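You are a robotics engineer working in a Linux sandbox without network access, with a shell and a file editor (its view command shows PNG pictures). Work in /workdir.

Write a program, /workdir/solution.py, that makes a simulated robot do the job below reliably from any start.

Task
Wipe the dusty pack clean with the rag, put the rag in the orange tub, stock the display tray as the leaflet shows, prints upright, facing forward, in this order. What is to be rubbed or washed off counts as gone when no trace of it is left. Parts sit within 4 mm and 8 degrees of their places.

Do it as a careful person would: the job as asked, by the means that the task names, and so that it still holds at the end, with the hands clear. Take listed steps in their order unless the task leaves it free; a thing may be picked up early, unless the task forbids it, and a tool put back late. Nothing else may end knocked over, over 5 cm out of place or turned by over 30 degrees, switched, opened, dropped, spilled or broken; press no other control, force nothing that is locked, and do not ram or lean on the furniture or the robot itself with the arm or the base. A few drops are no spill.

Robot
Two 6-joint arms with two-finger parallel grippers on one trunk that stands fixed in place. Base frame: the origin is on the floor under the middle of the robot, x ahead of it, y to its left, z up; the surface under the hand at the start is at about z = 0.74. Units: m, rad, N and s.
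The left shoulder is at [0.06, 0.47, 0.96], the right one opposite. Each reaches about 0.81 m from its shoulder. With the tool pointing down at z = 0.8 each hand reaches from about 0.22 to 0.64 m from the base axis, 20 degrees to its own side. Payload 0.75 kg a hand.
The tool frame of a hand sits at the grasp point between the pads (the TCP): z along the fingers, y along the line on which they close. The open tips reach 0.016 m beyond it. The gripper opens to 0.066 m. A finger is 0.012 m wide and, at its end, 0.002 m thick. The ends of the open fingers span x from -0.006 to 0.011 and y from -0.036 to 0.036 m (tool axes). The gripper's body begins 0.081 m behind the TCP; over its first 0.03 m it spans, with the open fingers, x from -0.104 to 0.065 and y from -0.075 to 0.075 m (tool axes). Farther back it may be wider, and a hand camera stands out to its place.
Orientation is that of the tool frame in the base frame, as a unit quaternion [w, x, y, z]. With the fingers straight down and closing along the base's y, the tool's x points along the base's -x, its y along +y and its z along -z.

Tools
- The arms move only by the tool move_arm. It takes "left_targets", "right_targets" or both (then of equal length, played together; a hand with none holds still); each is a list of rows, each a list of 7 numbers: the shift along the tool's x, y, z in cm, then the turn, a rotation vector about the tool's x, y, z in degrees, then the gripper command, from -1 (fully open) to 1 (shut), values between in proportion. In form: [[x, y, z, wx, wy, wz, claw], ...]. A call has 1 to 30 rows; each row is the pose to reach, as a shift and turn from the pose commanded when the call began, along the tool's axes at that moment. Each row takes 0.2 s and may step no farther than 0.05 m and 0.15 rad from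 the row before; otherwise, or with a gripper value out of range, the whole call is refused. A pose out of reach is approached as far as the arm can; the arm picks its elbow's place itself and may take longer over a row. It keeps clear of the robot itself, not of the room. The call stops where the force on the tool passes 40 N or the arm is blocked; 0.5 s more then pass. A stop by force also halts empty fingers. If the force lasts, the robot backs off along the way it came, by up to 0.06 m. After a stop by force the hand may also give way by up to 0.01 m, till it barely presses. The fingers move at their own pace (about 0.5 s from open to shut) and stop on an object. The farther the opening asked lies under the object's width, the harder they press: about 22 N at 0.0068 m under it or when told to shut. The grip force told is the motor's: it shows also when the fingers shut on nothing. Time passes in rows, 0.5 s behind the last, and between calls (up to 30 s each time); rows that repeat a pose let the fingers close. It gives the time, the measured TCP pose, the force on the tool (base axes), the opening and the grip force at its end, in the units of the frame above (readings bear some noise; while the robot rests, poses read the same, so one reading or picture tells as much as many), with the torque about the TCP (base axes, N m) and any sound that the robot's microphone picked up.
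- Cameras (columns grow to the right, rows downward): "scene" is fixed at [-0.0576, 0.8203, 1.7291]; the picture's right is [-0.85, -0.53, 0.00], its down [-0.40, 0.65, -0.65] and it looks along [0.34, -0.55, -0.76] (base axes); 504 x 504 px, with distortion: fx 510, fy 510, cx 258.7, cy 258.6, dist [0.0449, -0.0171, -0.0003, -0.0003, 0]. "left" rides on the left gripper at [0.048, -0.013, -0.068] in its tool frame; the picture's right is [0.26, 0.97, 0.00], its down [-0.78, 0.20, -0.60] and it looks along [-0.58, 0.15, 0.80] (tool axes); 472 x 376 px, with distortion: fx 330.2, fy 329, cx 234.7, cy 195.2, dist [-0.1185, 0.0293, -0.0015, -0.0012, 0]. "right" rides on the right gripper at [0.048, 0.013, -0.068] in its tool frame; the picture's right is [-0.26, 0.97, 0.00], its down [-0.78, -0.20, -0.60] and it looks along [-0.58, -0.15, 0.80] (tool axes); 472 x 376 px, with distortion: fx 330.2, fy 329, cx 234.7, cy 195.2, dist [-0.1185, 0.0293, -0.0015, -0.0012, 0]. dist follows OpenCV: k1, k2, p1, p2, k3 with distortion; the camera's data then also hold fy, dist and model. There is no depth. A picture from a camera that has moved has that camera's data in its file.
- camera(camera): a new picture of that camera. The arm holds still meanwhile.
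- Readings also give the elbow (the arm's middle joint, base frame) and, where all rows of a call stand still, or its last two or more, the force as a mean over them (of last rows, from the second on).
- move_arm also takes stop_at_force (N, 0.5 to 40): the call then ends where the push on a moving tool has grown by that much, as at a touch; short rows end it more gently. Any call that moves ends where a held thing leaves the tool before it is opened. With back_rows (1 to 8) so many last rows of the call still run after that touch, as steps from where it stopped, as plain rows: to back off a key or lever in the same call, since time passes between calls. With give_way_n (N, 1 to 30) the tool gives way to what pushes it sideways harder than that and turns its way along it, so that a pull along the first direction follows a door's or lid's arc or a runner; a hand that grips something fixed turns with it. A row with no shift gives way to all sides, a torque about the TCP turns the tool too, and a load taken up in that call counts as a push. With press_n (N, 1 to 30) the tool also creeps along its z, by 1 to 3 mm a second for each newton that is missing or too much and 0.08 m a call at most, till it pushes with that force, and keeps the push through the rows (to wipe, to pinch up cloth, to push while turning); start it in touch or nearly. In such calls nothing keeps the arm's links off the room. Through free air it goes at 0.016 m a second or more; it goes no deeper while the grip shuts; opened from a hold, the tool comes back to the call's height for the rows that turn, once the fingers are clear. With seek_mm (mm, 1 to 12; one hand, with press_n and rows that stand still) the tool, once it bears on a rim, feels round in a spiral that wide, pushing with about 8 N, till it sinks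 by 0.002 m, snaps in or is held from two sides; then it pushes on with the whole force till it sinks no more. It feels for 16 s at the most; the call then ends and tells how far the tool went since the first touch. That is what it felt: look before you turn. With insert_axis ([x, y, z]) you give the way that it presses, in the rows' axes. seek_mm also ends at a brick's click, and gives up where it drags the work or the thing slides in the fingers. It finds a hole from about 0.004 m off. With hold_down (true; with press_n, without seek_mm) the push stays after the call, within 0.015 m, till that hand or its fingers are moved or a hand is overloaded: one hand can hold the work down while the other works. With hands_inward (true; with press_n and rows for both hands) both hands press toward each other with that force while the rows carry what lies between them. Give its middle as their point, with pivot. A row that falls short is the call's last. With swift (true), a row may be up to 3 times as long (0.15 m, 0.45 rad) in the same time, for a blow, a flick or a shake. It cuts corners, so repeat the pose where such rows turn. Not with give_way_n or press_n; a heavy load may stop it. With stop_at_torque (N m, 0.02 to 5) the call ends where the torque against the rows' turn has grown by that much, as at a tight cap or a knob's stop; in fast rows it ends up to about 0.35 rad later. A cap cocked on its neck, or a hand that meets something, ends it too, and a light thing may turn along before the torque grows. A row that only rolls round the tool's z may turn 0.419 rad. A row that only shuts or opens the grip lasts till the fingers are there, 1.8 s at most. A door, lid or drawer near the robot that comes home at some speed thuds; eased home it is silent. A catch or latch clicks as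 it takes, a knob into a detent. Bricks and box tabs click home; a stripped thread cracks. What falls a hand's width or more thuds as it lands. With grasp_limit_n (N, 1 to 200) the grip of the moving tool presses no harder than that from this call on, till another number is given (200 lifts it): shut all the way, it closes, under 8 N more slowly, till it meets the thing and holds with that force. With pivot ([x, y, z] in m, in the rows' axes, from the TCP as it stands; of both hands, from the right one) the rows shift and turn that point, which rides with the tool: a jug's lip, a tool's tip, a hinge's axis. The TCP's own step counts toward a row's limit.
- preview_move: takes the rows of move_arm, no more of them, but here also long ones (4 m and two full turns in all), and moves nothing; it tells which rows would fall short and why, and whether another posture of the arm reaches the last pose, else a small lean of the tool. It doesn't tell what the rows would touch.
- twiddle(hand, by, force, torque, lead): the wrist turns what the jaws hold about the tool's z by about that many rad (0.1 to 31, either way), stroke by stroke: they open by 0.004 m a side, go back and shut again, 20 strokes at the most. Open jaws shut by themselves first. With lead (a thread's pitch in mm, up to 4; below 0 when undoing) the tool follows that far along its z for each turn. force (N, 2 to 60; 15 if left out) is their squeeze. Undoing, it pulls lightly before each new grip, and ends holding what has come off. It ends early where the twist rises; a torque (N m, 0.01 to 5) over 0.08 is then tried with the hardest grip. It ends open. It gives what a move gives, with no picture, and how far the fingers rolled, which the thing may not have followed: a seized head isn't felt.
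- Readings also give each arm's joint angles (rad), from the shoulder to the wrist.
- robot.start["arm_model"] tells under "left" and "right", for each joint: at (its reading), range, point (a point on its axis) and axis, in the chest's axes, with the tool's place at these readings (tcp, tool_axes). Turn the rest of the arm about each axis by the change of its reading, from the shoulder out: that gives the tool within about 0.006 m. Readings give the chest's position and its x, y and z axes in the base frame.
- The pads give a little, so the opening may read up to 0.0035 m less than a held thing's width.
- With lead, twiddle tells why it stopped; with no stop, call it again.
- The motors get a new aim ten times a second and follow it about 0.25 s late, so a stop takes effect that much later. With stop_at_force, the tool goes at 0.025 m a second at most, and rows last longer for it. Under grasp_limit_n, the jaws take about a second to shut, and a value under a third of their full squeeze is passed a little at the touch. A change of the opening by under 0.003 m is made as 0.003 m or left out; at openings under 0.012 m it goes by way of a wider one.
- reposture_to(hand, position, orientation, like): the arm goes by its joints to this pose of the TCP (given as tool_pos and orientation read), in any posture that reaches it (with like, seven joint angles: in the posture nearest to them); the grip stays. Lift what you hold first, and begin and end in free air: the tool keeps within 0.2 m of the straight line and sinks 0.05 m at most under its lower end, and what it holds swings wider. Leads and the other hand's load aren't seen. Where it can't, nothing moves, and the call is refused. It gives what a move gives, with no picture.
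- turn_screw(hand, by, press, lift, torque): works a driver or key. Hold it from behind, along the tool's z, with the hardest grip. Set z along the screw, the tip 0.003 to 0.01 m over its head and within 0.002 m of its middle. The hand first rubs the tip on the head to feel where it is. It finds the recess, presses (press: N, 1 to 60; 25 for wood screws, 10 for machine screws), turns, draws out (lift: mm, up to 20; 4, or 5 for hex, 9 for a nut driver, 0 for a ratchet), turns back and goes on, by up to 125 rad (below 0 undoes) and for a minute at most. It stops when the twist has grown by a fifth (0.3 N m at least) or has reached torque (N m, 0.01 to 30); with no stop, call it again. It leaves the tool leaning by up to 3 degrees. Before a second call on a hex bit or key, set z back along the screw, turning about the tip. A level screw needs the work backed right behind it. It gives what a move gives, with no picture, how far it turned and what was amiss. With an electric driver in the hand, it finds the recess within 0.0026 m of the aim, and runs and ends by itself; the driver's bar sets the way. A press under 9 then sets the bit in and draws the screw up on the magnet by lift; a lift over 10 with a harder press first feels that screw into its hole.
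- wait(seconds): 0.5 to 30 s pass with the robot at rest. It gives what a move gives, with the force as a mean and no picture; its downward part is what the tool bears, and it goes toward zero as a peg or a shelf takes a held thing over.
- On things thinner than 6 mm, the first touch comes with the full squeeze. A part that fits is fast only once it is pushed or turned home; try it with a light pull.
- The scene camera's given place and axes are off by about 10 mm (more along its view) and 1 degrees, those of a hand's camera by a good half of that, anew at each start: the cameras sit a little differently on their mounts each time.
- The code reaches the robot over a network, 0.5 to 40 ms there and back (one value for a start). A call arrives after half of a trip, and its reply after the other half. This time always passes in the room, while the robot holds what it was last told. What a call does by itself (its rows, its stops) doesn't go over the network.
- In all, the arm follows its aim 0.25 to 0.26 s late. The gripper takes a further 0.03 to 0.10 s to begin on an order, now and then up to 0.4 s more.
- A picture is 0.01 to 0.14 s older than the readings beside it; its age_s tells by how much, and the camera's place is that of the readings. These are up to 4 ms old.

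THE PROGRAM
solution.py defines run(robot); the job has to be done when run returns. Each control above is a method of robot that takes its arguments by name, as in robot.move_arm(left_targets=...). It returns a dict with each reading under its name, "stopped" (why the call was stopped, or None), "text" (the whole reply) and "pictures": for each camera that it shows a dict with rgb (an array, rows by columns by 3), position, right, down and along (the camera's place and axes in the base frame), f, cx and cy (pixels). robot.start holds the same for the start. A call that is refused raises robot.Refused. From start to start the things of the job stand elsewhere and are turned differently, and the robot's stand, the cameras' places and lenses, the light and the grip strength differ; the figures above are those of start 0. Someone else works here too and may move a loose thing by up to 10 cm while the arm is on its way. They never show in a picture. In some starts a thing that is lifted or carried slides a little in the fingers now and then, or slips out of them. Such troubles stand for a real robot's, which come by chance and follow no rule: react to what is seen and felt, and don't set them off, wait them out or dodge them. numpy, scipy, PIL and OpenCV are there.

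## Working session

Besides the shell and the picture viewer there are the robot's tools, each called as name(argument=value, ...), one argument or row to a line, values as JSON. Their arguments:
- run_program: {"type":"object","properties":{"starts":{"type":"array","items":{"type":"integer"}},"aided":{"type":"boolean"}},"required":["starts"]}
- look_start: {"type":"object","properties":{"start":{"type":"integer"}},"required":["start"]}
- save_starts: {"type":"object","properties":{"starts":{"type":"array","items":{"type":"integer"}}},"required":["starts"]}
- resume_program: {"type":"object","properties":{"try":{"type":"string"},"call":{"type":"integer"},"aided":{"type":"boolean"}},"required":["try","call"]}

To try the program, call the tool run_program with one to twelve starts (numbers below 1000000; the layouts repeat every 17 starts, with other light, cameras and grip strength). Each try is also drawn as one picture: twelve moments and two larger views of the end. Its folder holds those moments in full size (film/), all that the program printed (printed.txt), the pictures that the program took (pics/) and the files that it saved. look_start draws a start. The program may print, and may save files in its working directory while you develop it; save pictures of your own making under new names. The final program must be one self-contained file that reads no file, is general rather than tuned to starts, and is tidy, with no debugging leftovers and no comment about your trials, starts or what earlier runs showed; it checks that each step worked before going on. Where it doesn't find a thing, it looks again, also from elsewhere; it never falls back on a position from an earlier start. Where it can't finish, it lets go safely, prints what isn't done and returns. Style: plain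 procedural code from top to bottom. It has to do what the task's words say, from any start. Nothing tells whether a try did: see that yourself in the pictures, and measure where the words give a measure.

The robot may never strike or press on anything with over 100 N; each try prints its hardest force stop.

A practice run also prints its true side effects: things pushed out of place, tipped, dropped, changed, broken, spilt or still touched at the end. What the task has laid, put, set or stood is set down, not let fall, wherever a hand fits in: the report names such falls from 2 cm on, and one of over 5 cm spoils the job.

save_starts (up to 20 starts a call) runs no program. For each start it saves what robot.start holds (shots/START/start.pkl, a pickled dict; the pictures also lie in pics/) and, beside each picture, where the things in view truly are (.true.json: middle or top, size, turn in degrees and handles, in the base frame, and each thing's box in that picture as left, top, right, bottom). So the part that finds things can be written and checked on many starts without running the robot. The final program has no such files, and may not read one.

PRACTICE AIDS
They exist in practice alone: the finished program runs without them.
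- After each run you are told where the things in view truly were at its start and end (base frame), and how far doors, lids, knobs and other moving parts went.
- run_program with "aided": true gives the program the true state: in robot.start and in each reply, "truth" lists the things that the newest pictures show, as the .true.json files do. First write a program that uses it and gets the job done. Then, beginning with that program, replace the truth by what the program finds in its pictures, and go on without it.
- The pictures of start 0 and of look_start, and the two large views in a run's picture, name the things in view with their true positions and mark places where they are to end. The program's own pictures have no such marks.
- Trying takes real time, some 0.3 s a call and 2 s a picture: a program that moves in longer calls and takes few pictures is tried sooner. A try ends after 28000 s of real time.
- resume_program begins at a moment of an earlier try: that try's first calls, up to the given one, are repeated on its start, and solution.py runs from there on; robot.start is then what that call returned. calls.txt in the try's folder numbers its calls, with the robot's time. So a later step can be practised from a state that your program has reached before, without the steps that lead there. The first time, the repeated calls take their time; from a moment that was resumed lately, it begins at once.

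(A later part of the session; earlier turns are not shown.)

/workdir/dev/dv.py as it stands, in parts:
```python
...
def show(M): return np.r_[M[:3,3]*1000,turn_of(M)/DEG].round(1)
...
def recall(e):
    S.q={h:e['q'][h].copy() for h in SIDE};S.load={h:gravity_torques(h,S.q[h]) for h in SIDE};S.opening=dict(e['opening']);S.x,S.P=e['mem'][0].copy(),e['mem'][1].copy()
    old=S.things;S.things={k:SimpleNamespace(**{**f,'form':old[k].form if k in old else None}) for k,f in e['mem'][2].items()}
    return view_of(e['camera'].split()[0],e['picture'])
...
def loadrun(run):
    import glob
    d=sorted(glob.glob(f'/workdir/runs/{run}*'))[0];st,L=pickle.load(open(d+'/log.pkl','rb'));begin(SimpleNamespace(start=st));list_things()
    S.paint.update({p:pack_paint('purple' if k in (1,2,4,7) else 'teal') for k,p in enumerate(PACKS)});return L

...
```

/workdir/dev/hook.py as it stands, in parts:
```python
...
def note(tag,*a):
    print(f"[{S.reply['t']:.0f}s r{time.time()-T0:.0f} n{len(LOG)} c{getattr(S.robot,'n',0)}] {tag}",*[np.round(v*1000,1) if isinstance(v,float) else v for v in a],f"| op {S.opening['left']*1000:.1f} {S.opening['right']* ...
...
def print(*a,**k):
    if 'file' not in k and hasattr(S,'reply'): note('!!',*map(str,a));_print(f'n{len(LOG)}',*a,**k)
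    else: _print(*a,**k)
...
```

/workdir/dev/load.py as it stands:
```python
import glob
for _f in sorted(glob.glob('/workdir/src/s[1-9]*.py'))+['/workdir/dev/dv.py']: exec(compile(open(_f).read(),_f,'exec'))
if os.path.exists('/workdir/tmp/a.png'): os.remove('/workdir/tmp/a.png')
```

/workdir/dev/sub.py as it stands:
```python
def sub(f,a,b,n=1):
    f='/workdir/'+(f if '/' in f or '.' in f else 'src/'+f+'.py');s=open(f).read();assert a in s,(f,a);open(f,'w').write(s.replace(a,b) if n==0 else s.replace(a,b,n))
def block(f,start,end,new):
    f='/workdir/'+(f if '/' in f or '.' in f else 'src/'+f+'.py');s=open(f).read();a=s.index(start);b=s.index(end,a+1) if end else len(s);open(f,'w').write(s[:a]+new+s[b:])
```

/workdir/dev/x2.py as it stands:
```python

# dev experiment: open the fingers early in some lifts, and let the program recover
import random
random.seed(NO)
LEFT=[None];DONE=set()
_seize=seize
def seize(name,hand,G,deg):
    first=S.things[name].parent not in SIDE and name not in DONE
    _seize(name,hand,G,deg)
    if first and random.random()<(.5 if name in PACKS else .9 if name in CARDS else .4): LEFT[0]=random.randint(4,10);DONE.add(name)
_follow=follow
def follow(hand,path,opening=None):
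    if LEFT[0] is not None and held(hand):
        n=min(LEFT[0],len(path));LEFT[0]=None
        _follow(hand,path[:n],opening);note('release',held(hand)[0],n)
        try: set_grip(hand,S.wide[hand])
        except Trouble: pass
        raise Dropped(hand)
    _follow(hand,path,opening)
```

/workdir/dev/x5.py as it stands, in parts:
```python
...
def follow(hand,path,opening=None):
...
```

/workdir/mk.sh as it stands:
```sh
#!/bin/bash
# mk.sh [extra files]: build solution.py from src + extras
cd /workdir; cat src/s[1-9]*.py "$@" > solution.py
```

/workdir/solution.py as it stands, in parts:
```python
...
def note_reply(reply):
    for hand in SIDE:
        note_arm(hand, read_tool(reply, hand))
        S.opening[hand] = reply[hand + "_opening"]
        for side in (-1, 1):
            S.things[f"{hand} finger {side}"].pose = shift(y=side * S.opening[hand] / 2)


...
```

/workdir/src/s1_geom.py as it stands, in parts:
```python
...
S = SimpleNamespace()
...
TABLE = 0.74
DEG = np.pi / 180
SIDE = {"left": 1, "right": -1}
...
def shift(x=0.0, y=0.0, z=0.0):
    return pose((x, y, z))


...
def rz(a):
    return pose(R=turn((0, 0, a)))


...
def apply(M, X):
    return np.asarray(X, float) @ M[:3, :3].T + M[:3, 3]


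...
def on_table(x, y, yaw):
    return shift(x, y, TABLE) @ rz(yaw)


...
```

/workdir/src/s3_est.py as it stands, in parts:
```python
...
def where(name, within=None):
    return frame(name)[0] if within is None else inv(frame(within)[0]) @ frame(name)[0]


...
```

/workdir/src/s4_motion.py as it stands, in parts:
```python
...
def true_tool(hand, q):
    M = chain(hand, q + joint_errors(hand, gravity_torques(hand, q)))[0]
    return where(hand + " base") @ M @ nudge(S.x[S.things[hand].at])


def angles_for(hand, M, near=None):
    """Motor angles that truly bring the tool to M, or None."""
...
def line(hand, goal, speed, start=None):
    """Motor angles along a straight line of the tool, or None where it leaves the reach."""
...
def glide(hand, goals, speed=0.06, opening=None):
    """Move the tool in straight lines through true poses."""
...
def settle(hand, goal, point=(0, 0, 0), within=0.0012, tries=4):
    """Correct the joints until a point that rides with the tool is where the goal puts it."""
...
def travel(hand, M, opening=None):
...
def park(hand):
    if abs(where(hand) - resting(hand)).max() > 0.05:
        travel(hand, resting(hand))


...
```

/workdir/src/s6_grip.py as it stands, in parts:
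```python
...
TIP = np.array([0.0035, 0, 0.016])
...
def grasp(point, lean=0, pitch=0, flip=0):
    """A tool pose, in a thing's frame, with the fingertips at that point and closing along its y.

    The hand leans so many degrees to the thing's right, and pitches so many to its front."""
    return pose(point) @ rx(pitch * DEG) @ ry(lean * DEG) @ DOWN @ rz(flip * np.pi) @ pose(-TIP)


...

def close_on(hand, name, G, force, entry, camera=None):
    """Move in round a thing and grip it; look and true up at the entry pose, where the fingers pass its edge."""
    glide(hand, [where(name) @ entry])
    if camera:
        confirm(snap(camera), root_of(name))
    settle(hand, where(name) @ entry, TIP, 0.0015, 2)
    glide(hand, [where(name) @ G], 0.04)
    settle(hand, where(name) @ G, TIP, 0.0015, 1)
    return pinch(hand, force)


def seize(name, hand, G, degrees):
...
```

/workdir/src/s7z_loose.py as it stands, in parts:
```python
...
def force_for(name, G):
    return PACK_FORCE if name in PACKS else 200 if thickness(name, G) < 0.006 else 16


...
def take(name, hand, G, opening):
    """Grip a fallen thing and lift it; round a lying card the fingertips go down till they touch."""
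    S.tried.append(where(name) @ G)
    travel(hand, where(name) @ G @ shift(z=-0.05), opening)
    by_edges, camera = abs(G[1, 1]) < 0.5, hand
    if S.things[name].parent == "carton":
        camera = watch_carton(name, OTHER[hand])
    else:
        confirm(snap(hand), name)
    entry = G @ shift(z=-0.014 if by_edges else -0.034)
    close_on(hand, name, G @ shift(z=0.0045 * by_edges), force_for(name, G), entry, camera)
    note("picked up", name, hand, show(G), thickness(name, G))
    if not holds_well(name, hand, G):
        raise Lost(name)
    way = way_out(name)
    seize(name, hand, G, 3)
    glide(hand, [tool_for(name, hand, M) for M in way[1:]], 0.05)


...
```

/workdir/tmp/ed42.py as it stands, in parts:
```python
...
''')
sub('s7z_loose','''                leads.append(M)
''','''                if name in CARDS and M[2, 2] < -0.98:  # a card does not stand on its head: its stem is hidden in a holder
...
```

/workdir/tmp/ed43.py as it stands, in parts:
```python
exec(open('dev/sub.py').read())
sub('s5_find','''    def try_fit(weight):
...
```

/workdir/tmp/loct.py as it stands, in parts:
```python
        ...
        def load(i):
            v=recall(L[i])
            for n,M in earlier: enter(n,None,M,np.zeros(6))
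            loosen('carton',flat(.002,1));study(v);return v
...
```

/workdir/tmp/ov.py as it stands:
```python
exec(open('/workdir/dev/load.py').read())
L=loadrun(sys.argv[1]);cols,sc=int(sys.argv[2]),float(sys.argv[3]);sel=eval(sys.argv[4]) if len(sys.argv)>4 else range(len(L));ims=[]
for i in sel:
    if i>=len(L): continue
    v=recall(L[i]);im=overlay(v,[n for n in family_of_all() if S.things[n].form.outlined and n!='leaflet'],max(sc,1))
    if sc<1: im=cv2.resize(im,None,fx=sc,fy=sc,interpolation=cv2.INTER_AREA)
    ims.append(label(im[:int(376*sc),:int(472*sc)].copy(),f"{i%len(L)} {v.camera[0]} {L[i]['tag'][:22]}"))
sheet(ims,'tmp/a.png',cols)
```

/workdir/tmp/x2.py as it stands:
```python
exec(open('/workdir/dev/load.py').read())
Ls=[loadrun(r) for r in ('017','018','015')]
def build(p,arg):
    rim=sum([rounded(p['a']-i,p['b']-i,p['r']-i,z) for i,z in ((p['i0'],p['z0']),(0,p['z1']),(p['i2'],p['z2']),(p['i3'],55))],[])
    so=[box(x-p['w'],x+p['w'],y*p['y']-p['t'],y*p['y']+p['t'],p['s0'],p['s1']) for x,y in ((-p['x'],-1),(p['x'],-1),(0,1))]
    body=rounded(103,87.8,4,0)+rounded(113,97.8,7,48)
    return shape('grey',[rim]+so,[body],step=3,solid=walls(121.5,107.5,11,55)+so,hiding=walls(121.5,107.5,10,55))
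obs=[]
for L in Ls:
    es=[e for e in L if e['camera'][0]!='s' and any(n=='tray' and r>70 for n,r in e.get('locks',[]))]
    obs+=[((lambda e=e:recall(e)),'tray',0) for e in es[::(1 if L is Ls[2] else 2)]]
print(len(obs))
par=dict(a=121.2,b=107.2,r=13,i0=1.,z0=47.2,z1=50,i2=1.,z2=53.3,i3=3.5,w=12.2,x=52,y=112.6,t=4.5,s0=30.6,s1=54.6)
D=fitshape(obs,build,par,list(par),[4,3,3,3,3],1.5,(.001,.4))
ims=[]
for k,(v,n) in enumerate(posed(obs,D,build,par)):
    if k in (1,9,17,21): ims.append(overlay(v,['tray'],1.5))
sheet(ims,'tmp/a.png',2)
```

```bash
cd /workdir; tail -24 runs/044_start94/notes.txt | cut -c1-170; grep -n "" runs/044_start94/calls.txt | sed -n 1005,1053p | cut -d: -f2 | tr '\n' ';'; python3 tmp/ov.py 044_start94 4 0.7 "[251,252,258,259,260,261,263,265]"
```

```text
[2334s r2194 n237 c915] located sign [ 274.7 -536.2  755.9   -2.4    1.5  -83.8] | op 66.0 66.0
[2379s r2233 n241 c942] at mouth [-1.1  0.1 23.1 -0.   0.2 -0.1] | op 66.0 1.9
[2381s r2235 n241 c943] tried [-5.  -3.4 20.6 -0.7  0.9 -0.4] | op 66.0 2.2
[2384s r2239 n242 c947] at mouth [-0.   0.1 22.3 -0.   0.2 -0. ] | op 66.0 1.9
[2385s r2241 n242 c948] tried [ 1.5  1.3 14.4 -0.1  0.4 -0. ] | op 66.0 1.9
[2386s r2244 n243 c950] card down [-1.4 -0.   0.6 -0.1  0.9 -0.7] [-0.6, -0.1, 4.5] | op 66.0 1.9
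[2390s r2250 n244 c953] rests sign [(152, np.float64(0.9736842105263158))] [-0.8  0.4  0.3 -1.  -0.5 -0.9] | op 66.0 25.1
[2413s r2267 n246 c965] release purple ticket 6 | op 66.0 1.9
[2414s r2268 n246 c966] !! plug_card: Dropped: right | op 66.0 25.1
[2414s r2268 n246 c966] forget purple ticket [ 251.8 -347.2  797.7   -0.1   -0.1  -84.5] | op 66.0 25.1
[2438s r2296 n249 c975] likeliest purple ticket 46.7 [ 276.4 -328.1  748.1  -96.8   -1.5   -0.6] | op 66.0 66.0
[2455s r2312 n251 c979] located purple ticket [ 276.3 -328.2  754.7 -100.6    1.3    2.5] | op 66.0 66.0
[2476s r2328 n253 c989] picked up purple ticket right [  0.  -13.5   1.8 -52.8 -52.8 -78.3] 18.0 | op 66.0 0.0
[2476s r2328 n253 c989] !! plug_card: Lost: purple ticket | op 66.0 0.0
[2476s r2328 n253 c989] forget purple ticket [ 276.4 -327.3  753.6 -101.4    0.4    1.4] | op 66.0 0.0
[2509s r2359 n256 c1001] likeliest purple ticket 44.3 [ 276.8 -328.8  739.5  -85.9   -1.8    0.3] | op 66.0 66.0
[2533s r2376 n258 c1007] located purple ticket [ 277.  -329.5  742.9  -90.4   -1.8    1.2] | op 66.0 66.0
[2552s r2390 n260 c1018] !! plug_card: Trouble: the right arm has met something | op 66.0 40.6
[2578s r2409 n262 c1031] !! plug_card: Trouble: the right arm has met something | op 66.0 40.9
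[2602s r2426 n264 c1042] !! plug_card: Trouble: the right arm has met something | op 66.0 37.5
[2620s r2441 n266 c1050] !! plug_card: Trouble: the right arm has met something | op 66.0 40.6
[2627s r2445 n266 c1052] !! Not done: plug in the purple ticket, plug in the blue ticket | op 66.0 40.6
[2627s r2446 n266 c1053] final pa2.2 ra1.4 pa2.1 pa3.0(-2+0+2/1/73) pa2.0 ti? ra0.1 pa2.4 pa2.6(-1-1+2/1/73) pa2.1 pa2.2 ti? si2.1 | op 66.0 40.6
[2627s r2446 n266 c1053] end cpu 409 | op 66.0 40.6
1005 2529.4 s move_arm;1006 2533.0 s move_arm;1007 2533.0 s camera;1008 2537.7 s move_arm;1009 2545.2 s move_arm;1010 2546.5 s move_arm;1011 2546.5 s camera;1012 2547.9 s move_arm;1013 2547.9 s camera;1014 2548.8 s move_arm;1015 2549.9 s move_arm;1016 2550.6 s move_arm;1017 2551.4 s move_arm;1018 2552.2 s reposture_to;1019 2553.1 s move_arm;1020 2554.8 s move_arm;1021 2561.4 s move_arm;1022 2563.4 s move_arm;1023 2570.9 s move_arm;1024 2572.9 s move_arm;1025 2572.9 s camera;1026 2574.3 s move_arm;1027 2574.3 s camera;1028 2575.1 s move_arm;1029 2576.2 s move_arm;1030 2577.0 s move_arm;1031 2577.7 s reposture_to;1032 2579.2 s move_arm;1033 2585.8 s move_arm;1034 2587.6 s move_arm;1035 2595.2 s move_arm;1036 2596.7 s move_arm;1037 2596.8 s camera;1038 2598.1 s move_arm;1039 2598.1 s camera;1040 2598.9 s move_arm;1041 2600.3 s move_arm;1042 2601.6 s reposture_to;1043 2603.2 s move_arm;1044 2609.0 s move_arm;1045 2616.3 s move_arm;1046 2616.3 s camera;1047 2617.7 s move_arm;1048 2617.7 s camera;1049 2619.1 s move_arm;1050 2619.8 s reposture_to;1051 2621.4 s move_arm;1052 2627.1 s move_arm;1053 2627.1 s camera;
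```

View /workdir/tmp/a.png

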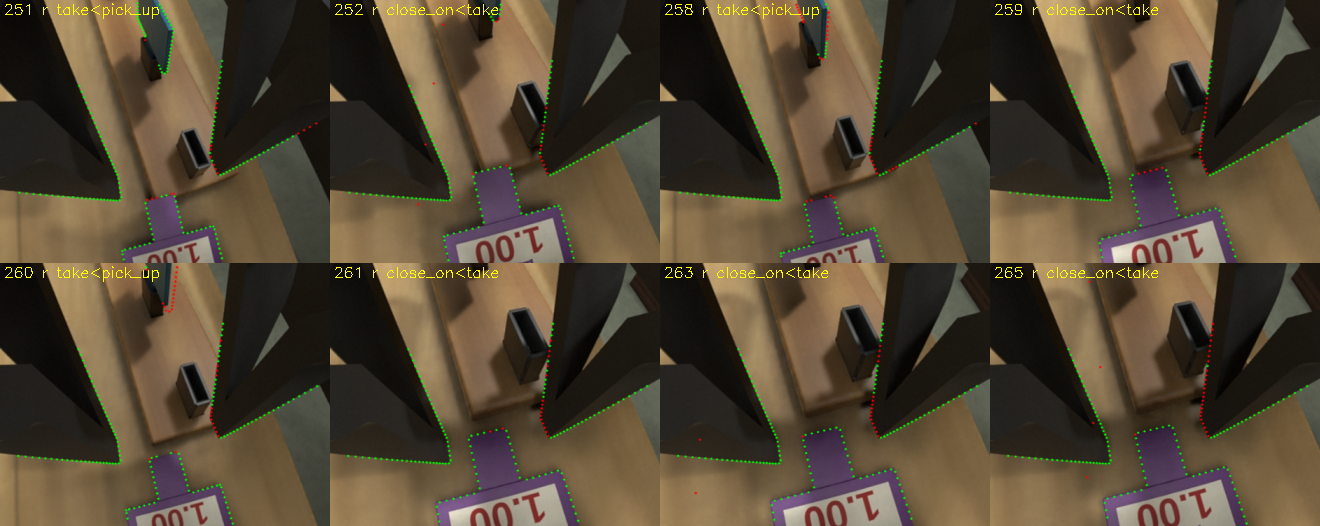

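```bash
cd /workdir && cat > tmp/q94.py <<'E'
exec(open('dev/load.py').read())
L=loadrun('044_start94')
for i in (252,259,261,263,265):
    v=recall(L[i]);print(i,L[i]['q']['right'].round(2),show(where('right')),'tip',(apply(where('right'),TIP)*1000).round(1),'ticket',show(where('purple ticket')),L[i]['reply']['right_force'])
E
python3 tmp/q94.py; cat > dev/x6.py <<'E'

def draw_tray_near():
    for hand in SIDE: park(hand)
    for x,y,yaw in ((.31,-.30,0),(.31,-.30,180),(.56,-.30,0)):
        G=lambda z:on_table(x,y,yaw*DEG)@rz(np.pi/2)@grasp((0,0,z))
        if angles_for('right',G(0)) is None: print('no reach',x,y,yaw);continue
        travel('right',G(.05),.04);glide('right',[G(.012)]);settle('right',G(.012),TIP,.001,3)
        print('spot',x,y,yaw,S.q['right'].round(2))
        for z in (.008,.004,.002,0,-.002,-.004,-.006):
            try: glide('right',[G(z)],.04)
            except Trouble as e: print('stop',z,S.reply['text'][-200:]);break
            print(z*1000,round((apply(where('right'),TIP)[2]-TABLE)*1000,1),S.reply['right_force'])
        glide('right',[G(.06)])
    raise Done
E
./mk.sh dev/dv.py dev/hook.py dev/full.py dev/x6.py
```

```text
252 [0.45 0.16 2.5  0.43 0.48 1.63] [ 276.6 -326.1  785.3 -120.3 -121.   -10. ] tip [ 276.1 -319.6  770.2] ticket [ 276.4 -327.3  753.6 -101.4    0.4    1.4] [0.6, -0.3, 0.9]
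259 [0.45 0.19 2.53 0.53 0.4  1.5 ] [ 274.7 -328.5  774.1 -119.  -123.1  -12.7] tip [ 274.5 -321.8  759.2] ticket [ 277.4 -328.8  740.2  -89.    -1.5    1.5] [0.1, -1.1, 1.6]
261 [0.43 0.22 2.52 0.59 0.4  1.43] [ 274.9 -328.9  768.6 -118.2 -122.3  -12.4] tip [ 274.5 -322.   753.8] ticket [ 277.4 -328.8  739.4  -88.5   -1.3    1.7] [-0.5, -0.5, 1.5]
263 [0.42 0.22 2.52 0.62 0.4  1.39] [ 276.8 -329.   768.9 -117.9 -121.9  -13.3] tip [ 276.4 -321.9  754.1] ticket [ 277.4 -328.7  739.   -88.1   -1.2    1.7] [-1.3, 0.1, 1.4]
265 [0.41 0.23 2.52 0.66 0.4  1.34] [ 278.1 -328.7  768.2 -117.6 -121.7  -14. ] tip [ 277.8 -321.5  753.5] ticket [ 277.4 -328.7  738.9  -87.9   -1.2    1.7] [-0.1, -0.7, 1.6]
```

run_program(
  starts=[128],
)

```text
start 128: the program ran to its end; ended at 146 s after 91 calls; force stops 0; side effects: none; picture: runs/045_start128/film.png
truly, at the start (base frame, m): rag middle [0.282, 0.062, 0.752], its own corners [[0.368, 0.116, 0.747], [0.309, 0.059, 0.743], [0.225, -0.028, 0.743], [0.238, 0.119, 0.743]], 50% lying open; dusty pack middle [0.469, 0.073, 0.804], turned -90.0 degrees; tub top [0.295, 0.272, 0.744], turned -95.0 degrees; display tray middle [0.359, -0.154, 0.767], turned -179.0 degrees; purple rack middle [0.476, -0.597, 0.767], turned 52.0 degrees; new sweet cracker pack middle [0.505, 0.173, 0.804], turned -90.0 degrees; new sweet cracker pack middle [0.541, 0.173, 0.804], turned -90.0 degrees; new sweet cracker pack middle [0.577, 0.072, 0.804], turned -90.0 degrees; purple price ticket middle [0.25, -0.342, 0.785], turned -84.0 degrees; blue rack middle [0.467, -0.422, 0.767], turned 84.0 degrees; new salted cracker pack middle [0.469, 0.173, 0.804], turned -90.0 degrees; new salted cracker pack middle [0.505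, 0.073, 0.804], turned -90.0 degrees; new salted cracker pack middle [0.541, 0.073, 0.804], turned -90.0 degrees; new salted cracker pack middle [0.577, 0.172, 0.804], turned -90.0 degrees; blue price ticket middle [0.259, -0.421, 0.785], turned -84.0 degrees; red sign middle [0.272, -0.531, 0.83], turned -84.0 degrees
truly, at the end (base frame, m): rag middle [0.282, 0.062, 0.752], its own corners [[0.368, 0.116, 0.747], [0.309, 0.059, 0.743], [0.225, -0.028, 0.743], [0.238, 0.119, 0.743]], 50% lying open; dusty pack middle [0.469, 0.073, 0.804], turned -90.0 degrees; tub top [0.295, 0.272, 0.744], turned -95.0 degrees; display tray middle [0.359, -0.154, 0.767], turned -179.0 degrees; purple rack middle [0.476, -0.597, 0.767], turned 52.0 degrees; new sweet cracker pack middle [0.505, 0.173, 0.804], turned -90.0 degrees; new sweet cracker pack middle [0.541, 0.173, 0.804], turned -90.0 degrees; new sweet cracker pack middle [0.577, 0.072, 0.804], turned -90.0 degrees; purple price ticket middle [0.25, -0.342, 0.785], turned -84.0 degrees; blue rack middle [0.467, -0.422, 0.767], turned 84.0 degrees; new salted cracker pack middle [0.469, 0.173, 0.804], turned -90.0 degrees; new salted cracker pack middle [0.505, 0.073, 0.804], turned -90.0 degrees; new salted cracker pack middle [0.541, 0.073, 0.804], turned -90.0 degrees; new salted cracker pack middle [0.577, 0.172, 0.804], turned -90.0 degrees; blue price ticket middle [0.259, -0.421, 0.785], turned -84.0 degrees; red sign middle [0.272, -0.531, 0.83], turned -84.0 degrees
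n28 spot 0.31 -0.3 0 [ 0.61  0.32  2.29 -0.    0.56 -0.96]
n28 8.0 8.0 [-0.6, -0.7, 1.1]
n28 4.0 3.4 [-0.6, -0.4, 0.8]
n28 2.0 2.2 [0.3, -0.5, 1.5]
n28 0 0.4 [-1.4, -0.6, 3.3]
n28 -2.0 0.3 [-2.3, -2.9, 8.8]
n28 -4.0 0.2 [-5.6, -5.7, 21.3]
n28 -6.0 0.1 [-6.6, -8.3, 26.9]
n28 spot 0.31 -0.3 180 [ 0.59  0.31  2.3  -0.01  0.55  2.16]
n28 8.0 8.6 [0.3, 0.1, 0.4]
n28 4.0 4.4 [-0.7, -0.1, 1.4]
n28 2.0 1.7 [-0.5, 0.0, 0.3]
n28 0 0.1 [0.7, -0.7, 2.5]
n28 -2.0 -0.0 [-2.0, -3.9, 12.3]
n28 -4.0 -0.0 [-6.3, -5.3, 23.5]
n28 -6.0 -0.0 [-7.2, -5.6, 27.9]
n28 spot 0.56 -0.3 0 [ 0.34  0.85  1.22 -0.    1.09 -1.23]
n28 8.0 7.7 [-0.1, -0.3, -0.7]
n28 4.0 3.1 [-1.4, -0.4, 0.8]
n28 2.0 0.7 [-0.4, 0.3, 1.6]
n28 0 0.5 [-3.6, -0.8, 3.8]
n28 -2.0 0.5 [-3.9, -0.7, 5.2]
n28 -4.0 0.4 [-5.8, -2.2, 7.7]
n28 -6.0 0.4 [-9.0, -2.4, 11.0]
```

```bash
cd /workdir && cat > tmp/ed45.py <<'E'
exec(open('dev/sub.py').read())
sub('s6_grip','''def close_on(hand, name, G, force, entry, camera=None):
''','''def feel_down(hand):
    """Lower the fingertips in small steps till they bear on something, by a centimetre at most."""
    free = S.reply[hand + "_force"][2]
    for _ in range(8):
        follow(hand, line(hand, shift(z=-0.0013) @ true_tool(hand, S.goal[hand]), 0.04) or [])
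        if S.reply[hand + "_force"][2] > free + 4:
            return


def close_on(hand, name, G, force, entry, camera=None, by_feel=False):
''')
sub('s6_grip','''    settle(hand, where(name) @ G, TIP, 0.0015, 1)
    return pinch''','''    settle(hand, where(name) @ G, TIP, 0.0015, 1)
    if by_feel:
        feel_down(hand)
    return pinch''')
sub('s7z_loose','''close_on(hand, name, G @ shift(z=0.0045 * by_edges), force_for(name, G), entry, camera)''','''close_on(hand, name, G @ shift(z=-0.002 * by_edges), force_for(name, G), entry, camera, by_edges)''')
E
python3 tmp/ed45.py; grep -n "S.reply" src/*.py | grep -v "note(" ; sed -n 112,135p src/s3_est.py; cat src/s7_wipe.py
```

```text
src/s6_grip.py:201:    free = S.reply[hand + "_force"][2]
src/s6_grip.py:204:        if S.reply[hand + "_force"][2] > free + 4:
    S.rough_cast = {camera: rough_cast(picture) for camera, picture in start["pictures"].items()}
    S.cast = dict(S.rough_cast)
    S.q, S.load, S.opening, S.wide, S.mount, S.floor = {}, {}, {}, {}, {}, TABLE
    S.rag_held, S.clean_passes, S.home, S.paint, S.tumbled, S.tried = False, 0, {}, {}, set(), []
    S.goal, S.aim, S.heading, S.trim, S.grip, S.adrift = {}, {}, {}, {}, dict.fromkeys(SIDE, 0.066), set()
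    enter("stand", None, np.eye(4), np.zeros(6), stand_shape())
    enter("scene camera", None, read_camera(start["pictures"]["scene"]), spread_of((0.01, 0.01, 0.02), 1))
    for hand in SIDE:
        S.q[hand] = np.delete(start[hand + "_joint angles"], 2)
        S.mount[hand] = inv(read_tool(start, hand)) @ read_camera(start["pictures"][hand])
        enter(hand + " base", None, np.eye(4), spread_of(0.005, 0.25))
        enter(hand + " flex", None, np.eye(4), np.array([0, 1.5, 1.5, 5, 5, 0]) / 1000)
        enter(hand + " joints", hand + " base", np.eye(4), np.array([1, 1, 1, 3, 3, 3]) * DEG)
        S.things[hand + " joints"].arm = hand
        enter(hand, hand + " joints", np.eye(4), spread_of(0.0004, 0.1))
        enter(hand + " camera", hand, S.mount[hand], spread_of((0.004, 0.004, 0.008), 0.5))
        for side in (-1, 1):
            enter(f"{hand} finger {side}", hand, np.eye(4), np.zeros(6), shape("black", *finger_parts(side), step=2))
    note_reply(start)


# ---------------------------------------------------------------- pictures

BLOOM = 0.35  # pixels by which all edges of a thing may seem to lie too far out or in


# ---------------------------------------------------------------- the rag

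DUSTY = "pack 4"
CLEAN = 0.26  # the most that clean crackers vary in log brightness


def green_patch(view, height=0.012):
    """The points at that height over the table that the rag covers in this view, and whether all of it shows."""
    X = np.stack([*np.mgrid[0.15:0.85:0.003, -0.3:0.62:0.003], np.full((234, 307), TABLE + height)], -1)
    uv = pixels(view, apply(inv(where(view.camera)), X))
    blind = ~in_picture(view, uv, 2) | (sample(view.colours["black"], uv) > 0.8)
    green = (sample(view.colours["green"], uv) > 0.5) & ~blind
    count, labels = cv2.connectedComponents(cv2.morphologyEx(np.uint8(green), cv2.MORPH_CLOSE, np.ones((5, 5))))
    sizes = [(labels == k).sum() * 0.003 ** 2 for k in range(count)]
    fitting = [k for k in range(1, count) if 0.001 < sizes[k] < 0.03]
    if not fitting:
        return None, False
    patch = labels == max(fitting, key=sizes.__getitem__)
    return X[patch], (blind & (cv2.dilate(np.uint8(patch), np.ones((5, 5))) > 0)).sum() < 12


def find_rag():
    """Gives the rag's middle and the bearing of its long side."""
    for hand in SIDE:
        park(hand)
    for hint in ["scene", *SWEEP["left"]]:
        points = green_patch(snap("scene"))[0] if hint == "scene" else np.array([[*hint, TABLE]])
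        for farther in (1.0, 1.15, 1.4):
            if points is not None:
                points, whole = green_patch(look("left", "rag", 0, 80, farther, points.mean(0)))
                if whole or (points is not None and farther > 1.3):
                    long_side = np.linalg.eigh(np.cov(points[:, :2].T))[1][:, -1]
                    return points.mean(0), np.arctan2(long_side[1], long_side[0])
    raise Trouble("the rag is nowhere to be seen")


def take_rag():
    middle, bearing = find_rag()
    turns = (0, 180, 20, -20, 160, 200, 45, -45, 135, 225, 90, 270)
    grasps = [(2 * abs(np.sin(turned * DEG)), rz(turned * DEG) @ grasp((0, 0, 0.004))) for turned in turns]
    spot = on_table(*middle[:2], bearing - np.pi / 2)
    M = spot @ choose("left", "rag", grasps, [spot @ shift(z=0.012), spot @ shift(z=0.16)], 0.05)
    travel("left", shift(z=0.07) @ M, 0.05)
    for height in (0.03, 0.012):
        points = green_patch(snap("left"))[0]
        if points is None or (norm(points[:, :2] - middle[:2], axis=1) < 0.02).sum() < 50:
            raise Trouble("the rag has been moved")
        glide("left", [shift(z=height) @ M])
    settle("left", shift(z=0.012) @ M, within=0.002, tries=2)
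    glide("left", [M], 0.03)
    pinch("left", 200)
    S.rag_held = True
    glide("left", [shift(z=0.17) @ M])
    note("rag lifted")
    if S.opening["left"] < 0.001:
        raise Dropped("left")


def watch_dust():
    """Station the right camera where it sees the dusty pack past the wiping hand."""
    M = where(DUSTY)
    for aside, dip, distance in ((60, 26, 0.32), (65, 20, 0.34), (70, 25, 0.36)):
        if aim_camera("right", apply(M, (0, 0, 0.02)), distance, slant(yaw_of(M) + (90 + aside) * DEG, dip)):
            return
    raise Trouble("the dusty pack cannot be watched")


def see_dust():
    """How blotchy the crackers above the dusty pack's band look, as the spread of their log brightness."""
    loosen("carton", flat(0.003, 1.2))
    view = snap("right")
    confirm(view, "carton", 0.028, 12)
    z, x = np.mgrid[0.036:0:-0.0005, -0.033:0.033:0.0005]
    face = sample(view.rgb, pixels(view, apply(where(DUSTY, view.camera), np.stack([x, np.full(x.shape, -0.007), z], -1))))
    logs = np.log(cv2.GaussianBlur(face.mean(2), (0, 0), 2) + 10)[(z > 0.0115 + 0.121 * x) & (np.hypot(x, z) < 0.03)]
    return np.percentile(logs, 85) - np.percentile(logs, 30)


def rubbing(x, z, gap):
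    """The tool pose with the fingertips that far off a spot of the pack's bulging front."""
    sunk = 0.25 * max(abs(x) - 0.02, 0) + 0.25 * max(z - 0.03, 0)
    return grasp((x, sunk - 0.009 - gap, z), 0, 65)


def strokes(across):
    xs, zs = np.linspace(-0.03, 0.03, 7), np.linspace(0.042, -0.005, 6)
    if across:
        return [(x, z) for k, z in enumerate(zs) for x in xs[::(-1) ** k * 2]]
    return [(x, z) for k, x in enumerate(xs) for z in zs[[0, 2, 5]][::(-1) ** k]]


def wipe():
    """Rub in turn across and down, until the pack has looked clean after three passes in a row.

    The loose carton limits the pressure: while dust shows, the rag keeps it giving way all through a pass."""
    if not S.rag_held:
        take_rag()
        S.gaps = (0.015, 0.012)
    aside = rubbing(-0.03, 0.04, 0.06)
    travel("left", shift(z=0.1) @ where(DUSTY) @ aside)
    watch_dust()
    see_dust()
    for passes in range(10):
        stood, spots = where(DUSTY), strokes(passes % 2 == 0)
        glide("left", [stood @ aside], 0.1)
        if not passes:
            settle("left", stood @ aside, TIP, 0.0015, 2)
        gaps = np.linspace(*S.gaps, len(spots))
        glide("left", [stood @ rubbing(*spot, gap) for spot, gap in zip(spots, gaps)] + [stood @ aside])
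        glide("left", [shift(z=0.1) @ stood @ aside], 0.15)
        dust = see_dust()
        S.clean_passes = S.clean_passes + 1 if dust < CLEAN else 0
        touch = gaps[-1] + max((inv(stood) @ where(DUSTY))[1, 3], 0)
        note("wiped", gaps[0], gaps[-1], f"{dust:.2f}", touch - gaps[-1])
        if S.clean_passes >= 3:
            return
        S.gaps = np.maximum(touch - np.array((0.002, 0.003) if S.clean_passes else (0.002, 0.012)), 0.002)
    print("The wiping shows no clear end in the pictures.")


def rag_in_tub():
    view = look("left", "tub", 0, 85)
    confirm(view, "tub")
    points = green_patch(view, 0.03)[0]
    share = 0 if points is None else (abs(apply(inv(where("tub")), points)[:, :2]).max(1) < 0.08).mean()
    note("rag in tub", str(share))
    return share > 0.97


def put_rag_away():
    """Lay the rag into the tub, drawing it along the diagonal so that it does not heap up against a wall."""
    if not S.rag_held:
        if rag_in_tub():
            return
        take_rag()
    view = snap("scene")
    if not lock_on(view, ["tub"], 30):
        acquire(view, "tub")
    spots = [where("tub") @ shift(along, along, z) for along, z in ((-0.015, 0.17), (-0.015, 0.09), (0.02, 0.022))]
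    turns = [rz(k * np.pi / 4) @ grasp((0, 0, 0)) for k in range(8)]
    G = choose("left", "rag", [(norm(turn_of(inv(where("left")) @ spots[0] @ G)), G) for G in turns], spots, 0.04)
    travel("left", spots[0] @ G)
    glide("left", [spot @ G for spot in spots[1:]])
    set_grip("left", 0.04)
    S.rag_held = False
    glide("left", [shift(z=0.13) @ spots[-1] @ G], 0.1)
    if not rag_in_tub():
        raise Trouble("the rag is not in the tub")
```

```bash
cd /workdir && cat > tmp/ed45.py <<'E'
exec(open('dev/sub.py').read())
sub('s6_grip','S.reply[hand + "_force"][2]','S.borne[hand]',0)
sub('s3_est','''        S.opening[hand] = reply[hand + "_opening"]
''','''        S.opening[hand], S.borne[hand] = reply[hand + "_opening"], reply[hand + "_force"][2]
''')
sub('s3_est','''S.q, S.load, S.opening, S.wide, S.mount, S.floor = {}, {}, {}, {}, {}, TABLE''','''S.q, S.load, S.opening, S.borne, S.wide, S.mount, S.floor = {}, {}, {}, {}, {}, {}, TABLE''')
E
python3 tmp/ed45.py; cat > dev/x7.py <<'E'

def set_rack(*a): pass
def stock_pack(*a): pass
_feel=feel_down
def feel_down(hand):
    z=where(hand)[2,3];_feel(hand);note('felt',z-where(hand)[2,3],str(S.reply[hand+'_force']))
E
sed 's/random.randint(4,10)/random.randint(6,12)/; s/.9 if name in CARDS/1 if name in CARDS/' dev/x2.py > dev/x2b.py; ./mk.sh dev/dv.py dev/hook.py dev/full.py dev/x2b.py dev/x7.py; python3 -m py_compile solution.py
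```

```text
(no output)
```

run_program(
  starts=[145,137,150,142],
  aided=true,
)

```text
start 145: the program ran to its end; ended at 607 s after 302 calls; force stops 0; side effects: none; picture: runs/046_start145/film.png
truly, at the start (base frame, m): rag middle [0.282, 0.062, 0.752], its own corners [[0.368, 0.116, 0.747], [0.309, 0.059, 0.743], [0.225, -0.028, 0.743], [0.238, 0.119, 0.743]], 50% lying open; dusty pack middle [0.469, 0.073, 0.804], turned -90.0 degrees; tub top [0.295, 0.272, 0.744], turned -95.0 degrees; display tray middle [0.359, -0.154, 0.767], turned -179.0 degrees; purple rack middle [0.476, -0.597, 0.767], turned 52.0 degrees; new sweet cracker pack middle [0.505, 0.173, 0.804], turned -90.0 degrees; new sweet cracker pack middle [0.541, 0.173, 0.804], turned -90.0 degrees; new sweet cracker pack middle [0.577, 0.072, 0.804], turned -90.0 degrees; purple price ticket middle [0.25, -0.342, 0.785], turned -84.0 degrees; blue rack middle [0.467, -0.422, 0.767], turned 84.0 degrees; new salted cracker pack middle [0.469, 0.173, 0.804], turned -90.0 degrees; new salted cracker pack middle [0.505, 0.073, 0.804], turned -90.0 degrees; new salted cracker pack middle [0.541, 0.073, 0.804], turned -90.0 degrees; new salted cracker pack middle [0.577, 0.172, 0.804], turned -90.0 degrees; blue price ticket middle [0.259, -0.421, 0.785], turned -84.0 degrees; red sign middle [0.272, -0.531, 0.83], turned -84.0 degrees
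truly, at the end (base frame, m): rag middle [0.282, 0.062, 0.752], its own corners [[0.368, 0.116, 0.747], [0.309, 0.059, 0.743], [0.225, -0.028, 0.743], [0.238, 0.119, 0.743]], 50% lying open; dusty pack middle [0.469, 0.073, 0.804], turned -90.0 degrees; display tray middle [0.359, -0.151, 0.767], turned -179.0 degrees; purple rack middle [0.476, -0.597, 0.767], turned 52.0 degrees; new sweet cracker pack middle [0.505, 0.173, 0.804], turned -90.0 degrees; new sweet cracker pack middle [0.541, 0.173, 0.804], turned -90.0 degrees; new sweet cracker pack middle [0.577, 0.072, 0.804], turned -90.0 degrees; purple price ticket middle [0.409, -0.038, 0.805], turned -180.0 degrees; blue rack middle [0.467, -0.422, 0.767], turned 84.0 degrees; new salted cracker pack middle [0.469, 0.173, 0.804], turned -90.0 degrees; new salted cracker pack middle [0.505, 0.073, 0.804], turned -90.0 degrees; new salted cracker pack middle [0.541, 0.073, 0.804], turned -90.0 degrees; new salted cracker pack middle [0.577, 0.172, 0.804], turned -90.0 degrees; blue price ticket middle [0.305, -0.041, 0.805], turned -179.0 degrees; red sign middle [0.361, -0.266, 0.85], turned -179.0 degrees; ticket block middle [0.24, -0.442, 0.757], turned -77.0 degrees
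n30 plug_card: Dropped: right
n48 plug_card: Dropped: right
n60 plug_card: Dropped: right
n74 The job is done.
pa? ra? pa? pa? pa? ti0.7 ra? pa? pa? pa? pa? ti1.5 si2.8(+0+3+1/-0/3)

start 137: the program ran to its end; ended at 515 s after 258 calls; force stops 0; side effects: none; picture: runs/046_start137/film.png
truly, at the start (base frame, m): rag middle [0.282, 0.112, 0.752], its own corners [[0.368, 0.166, 0.747], [0.309, 0.109, 0.743], [0.225, 0.022, 0.743], [0.238, 0.169, 0.743]], 50% lying open; dusty pack middle [0.472, 0.136, 0.804], turned -82.0 degrees; tub top [0.303, 0.267, 0.744], turned -93.0 degrees; display tray middle [0.422, -0.093, 0.767], turned -86.0 degrees; purple rack middle [0.423, -0.511, 0.767], turned 107.0 degrees; new sweet cracker pack middle [0.493, 0.24, 0.804], turned -82.0 degrees; new sweet cracker pack middle [0.528, 0.245, 0.804], turned -82.0 degrees; new sweet cracker pack middle [0.578, 0.152, 0.804], turned -82.0 degrees; purple price ticket middle [0.276, -0.261, 0.785], turned -90.0 degrees; blue rack middle [0.466, -0.318, 0.767], turned 86.0 degrees; new salted cracker pack middle [0.457, 0.235, 0.804], turned -82.0 degrees; new salted cracker pack middle [0.507, 0.141, 0.804], turned -82.0 degrees; new salted cracker pack middle [0.543, 0.146, 0.804], turned -82.0 degrees; new salted cracker pack middle [0.564, 0.251, 0.804], turned -82.0 degrees; blue price ticket middle [0.276, -0.341, 0.785], turned -90.0 degrees; red sign middle [0.279, -0.451, 0.83], turned -90.0 degrees
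truly, at the end (base frame, m): rag middle [0.282, 0.112, 0.752], its own corners [[0.368, 0.166, 0.747], [0.309, 0.109, 0.743], [0.225, 0.022, 0.743], [0.238, 0.169, 0.743]], 50% lying open; dusty pack middle [0.472, 0.136, 0.804], turned -82.0 degrees; tub top [0.303, 0.267, 0.744], turned -93.0 degrees; display tray middle [0.422, -0.092, 0.767], turned -86.0 degrees; purple rack middle [0.423, -0.511, 0.767], turned 107.0 degrees; new sweet cracker pack middle [0.493, 0.24, 0.804], turned -82.0 degrees; new sweet cracker pack middle [0.528, 0.245, 0.804], turned -82.0 degrees; new sweet cracker pack middle [0.578, 0.152, 0.804], turned -82.0 degrees; purple price ticket middle [0.307, -0.047, 0.805], turned -86.0 degrees; blue rack middle [0.466, -0.318, 0.767], turned 86.0 degrees; new salted cracker pack middle [0.457, 0.235, 0.804], turned -82.0 degrees; new salted cracker pack middle [0.507, 0.141, 0.804], turned -82.0 degrees; new salted cracker pack middle [0.543, 0.146, 0.804], turned -82.0 degrees; new salted cracker pack middle [0.564, 0.251, 0.804], turned -82.0 degrees; blue price ticket middle [0.313, -0.151, 0.805], turned -86.0 degrees; red sign middle [0.534, -0.084, 0.85], turned -86.0 degrees
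n33 plug_card: Dropped: right
n49 plug_card: Dropped: right
n63 plug_card: Dropped: right
n73 The job is done.
pa? ra? pa? pa? pa? ti1.4 ra? pa? pa? pa? pa? ti1.2 si0.7

start 150: the program ran to its end; ended at 408 s after 221 calls; force stops 0; side effects: none; picture: runs/046_start150/film.png
truly, at the start (base frame, m): rag middle [0.282, 0.162, 0.752], its own corners [[0.368, 0.216, 0.747], [0.309, 0.159, 0.743], [0.225, 0.072, 0.743], [0.238, 0.219, 0.743]], 50% lying open; dusty pack middle [0.471, 0.153, 0.804], turned -86.0 degrees; tub top [0.308, 0.328, 0.744], turned -94.0 degrees; display tray middle [0.439, -0.058, 0.767], turned -93.0 degrees; purple rack middle [0.467, -0.484, 0.767], turned -179.0 degrees; new sweet cracker pack middle [0.5, 0.255, 0.804], turned -86.0 degrees; new sweet cracker pack middle [0.536, 0.258, 0.804], turned -86.0 degrees; new sweet cracker pack middle [0.579, 0.161, 0.804], turned -86.0 degrees; purple price ticket middle [0.311, -0.278, 0.785], turned -99.0 degrees; blue rack middle [0.484, -0.273, 0.767], turned -77.0 degrees; new salted cracker pack middle [0.464, 0.253, 0.804], turned -86.0 degrees; new salted cracker pack middle [0.507, 0.155, 0.804], turned -86.0 degrees; new salted cracker pack middle [0.543, 0.158, 0.804], turned -86.0 degrees; new salted cracker pack middle [0.572, 0.26, 0.804], turned -86.0 degrees; blue price ticket middle [0.298, -0.357, 0.785], turned -99.0 degrees; red sign middle [0.283, -0.466, 0.83], turned -99.0 degrees
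truly, at the end (base frame, m): rag middle [0.282, 0.162, 0.752], its own corners [[0.368, 0.216, 0.747], [0.309, 0.159, 0.743], [0.225, 0.072, 0.743], [0.238, 0.219, 0.743]], 50% lying open; dusty pack middle [0.471, 0.153, 0.804], turned -86.0 degrees; tub top [0.308, 0.328, 0.744], turned -94.0 degrees; display tray middle [0.439, -0.056, 0.767], turned -94.0 degrees; purple rack middle [0.467, -0.484, 0.767], turned -179.0 degrees; new sweet cracker pack middle [0.5, 0.255, 0.804], turned -86.0 degrees; new sweet cracker pack middle [0.536, 0.258, 0.804], turned -86.0 degrees; new sweet cracker pack middle [0.579, 0.161, 0.804], turned -86.0 degrees; purple price ticket middle [0.331, 0.004, 0.805], turned -94.0 degrees; blue rack middle [0.484, -0.273, 0.767], turned -77.0 degrees; new salted cracker pack middle [0.464, 0.253, 0.804], turned -86.0 degrees; new salted cracker pack middle [0.507, 0.155, 0.804], turned -86.0 degrees; new salted cracker pack middle [0.543, 0.158, 0.804], turned -86.0 degrees; new salted cracker pack middle [0.572, 0.26, 0.804], turned -86.0 degrees; blue price ticket middle [0.325, -0.1, 0.805], turned -94.0 degrees; red sign middle [0.552, -0.063, 0.85], turned -93.0 degrees
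n29 plug_card: Dropped: right
n42 plug_card: Dropped: right
n54 plug_card: Dropped: right
n66 The job is done.
pa? ra? pa? pa? pa? ti0.9 ra? pa? pa? pa? pa? ti1.8 si1.5

start 142: the program ran to its end; ended at 536 s after 253 calls; force stops 0; side effects: none; picture: runs/046_start142/film.png
truly, at the start (base frame, m): rag middle [0.282, 0.162, 0.752], its own corners [[0.368, 0.216, 0.747], [0.309, 0.159, 0.743], [0.225, 0.072, 0.743], [0.238, 0.219, 0.743]], 50% lying open; dusty pack middle [0.46, 0.172, 0.804], turned -91.0 degrees; tub top [0.309, 0.357, 0.744], turned -99.0 degrees; display tray middle [0.458, -0.075, 0.767], turned -91.0 degrees; purple rack middle [0.459, -0.452, 0.767], turned 105.0 degrees; new sweet cracker pack middle [0.497, 0.272, 0.804], turned -91.0 degrees; new sweet cracker pack middle [0.533, 0.271, 0.804], turned -91.0 degrees; new sweet cracker pack middle [0.568, 0.171, 0.804], turned -91.0 degrees; purple price ticket middle [0.282, -0.152, 0.785], turned -90.0 degrees; blue rack middle [0.454, -0.274, 0.767], turned -95.0 degrees; new salted cracker pack middle [0.461, 0.272, 0.804], turned -91.0 degrees; new salted cracker pack middle [0.496, 0.172, 0.804], turned -91.0 degrees; new salted cracker pack middle [0.532, 0.172, 0.804], turned -91.0 degrees; new salted cracker pack middle [0.569, 0.271, 0.804], turned -91.0 degrees; blue price ticket middle [0.282, -0.232, 0.785], turned -90.0 degrees; red sign middle [0.285, -0.342, 0.83], turned -90.0 degrees
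truly, at the end (base frame, m): rag middle [0.282, 0.162, 0.752], its own corners [[0.368, 0.216, 0.747], [0.309, 0.159, 0.743], [0.225, 0.072, 0.743], [0.238, 0.219, 0.743]], 50% lying open; dusty pack middle [0.46, 0.172, 0.804], turned -91.0 degrees; tub top [0.309, 0.357, 0.744], turned -99.0 degrees; display tray middle [0.457, -0.075, 0.767], turned -91.0 degrees; purple rack middle [0.459, -0.452, 0.767], turned 105.0 degrees; new sweet cracker pack middle [0.497, 0.272, 0.804], turned -91.0 degrees; new sweet cracker pack middle [0.533, 0.271, 0.804], turned -91.0 degrees; purple price ticket middle [0.346, -0.02, 0.805], turned -91.0 degrees; blue rack middle [0.454, -0.274, 0.767], turned -95.0 degrees; new salted cracker pack middle [0.461, 0.272, 0.804], turned -91.0 degrees; new salted cracker pack middle [0.496, 0.172, 0.804], turned -91.0 degrees; new salted cracker pack middle [0.532, 0.172, 0.804], turned -91.0 degrees; new salted cracker pack middle [0.569, 0.271, 0.804], turned -91.0 degrees; blue price ticket middle [0.344, -0.124, 0.805], turned -91.0 degrees; red sign middle [0.57, -0.076, 0.85], turned -91.0 degrees; orange tub middle [0.309, 0.357, 0.76], turned -99.0 degrees
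n30 plug_card: Dropped: right
n46 plug_card: Dropped: right
n60 plug_card: Dropped: right
n72 The job is done.
pa? ra? pa? pa? pa? ti1.3 ra? pa? pa? pa? pa? ti1.3 si1.4
```

```bash
cd /workdir; grep -h -A1 "felt" runs/046_*/notes.txt | cut -c1-150
```

```text
[204s r220 n39 c108] felt 8.6 [-1.4, -1.7, 4.9] | op 66.1 39.8
[205s r222 n39 c109] picked up sign right [  0.   16.   63.5  69.3  69.3 -69.3] 18.0 | op 66.1 17.1
--
[486s r543 n66 c241] felt 3.8 [0.4, -1.0, 7.9] | op 65.8 65.8
[488s r544 n66 c242] picked up blue ticket right [  0.  -16.   46.  -69.3  69.3  69.3] 56.0 | op 65.8 55.2
```

```bash
cd /workdir && cat final.sh && ./final.sh && cp solution.py tmp/final3.py && wc solution.py && grep -n "note(\|truth\|open(\|S.reply\|pickle" solution.py | head
```

```text
#!/bin/bash
# final.sh: build solution.py without the note(...) lines
cd /workdir; cat src/s[1-9]*.py | grep -v -E '^\s*note\(' | cat -s | python3 -c "
import re,sys
s=sys.stdin.read()
s=re.sub(r'\n+(def |class |# -----)',r'\n\n\n\1',s)
s=re.sub(r'(# -----[^\n]*)\n+',r'\1\n\n',s)
s=re.sub(r'(\n    [^\n]*)\n\n(?=[A-Z_]+(, [A-Z_]+)* = )',lambda m:m.group(0) if m.group(1).rstrip().endswith(('}',']','\"\"\"')) and 'return' not in m.group(1) else m.group(1)+'\n\n\n',s)
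open('solution.py','w').write(s.rstrip()+'\n')"
python3 -m py_compile solution.py; wc -l solution.py
2665 solution.py
  2665  15913 120227 solution.py
```

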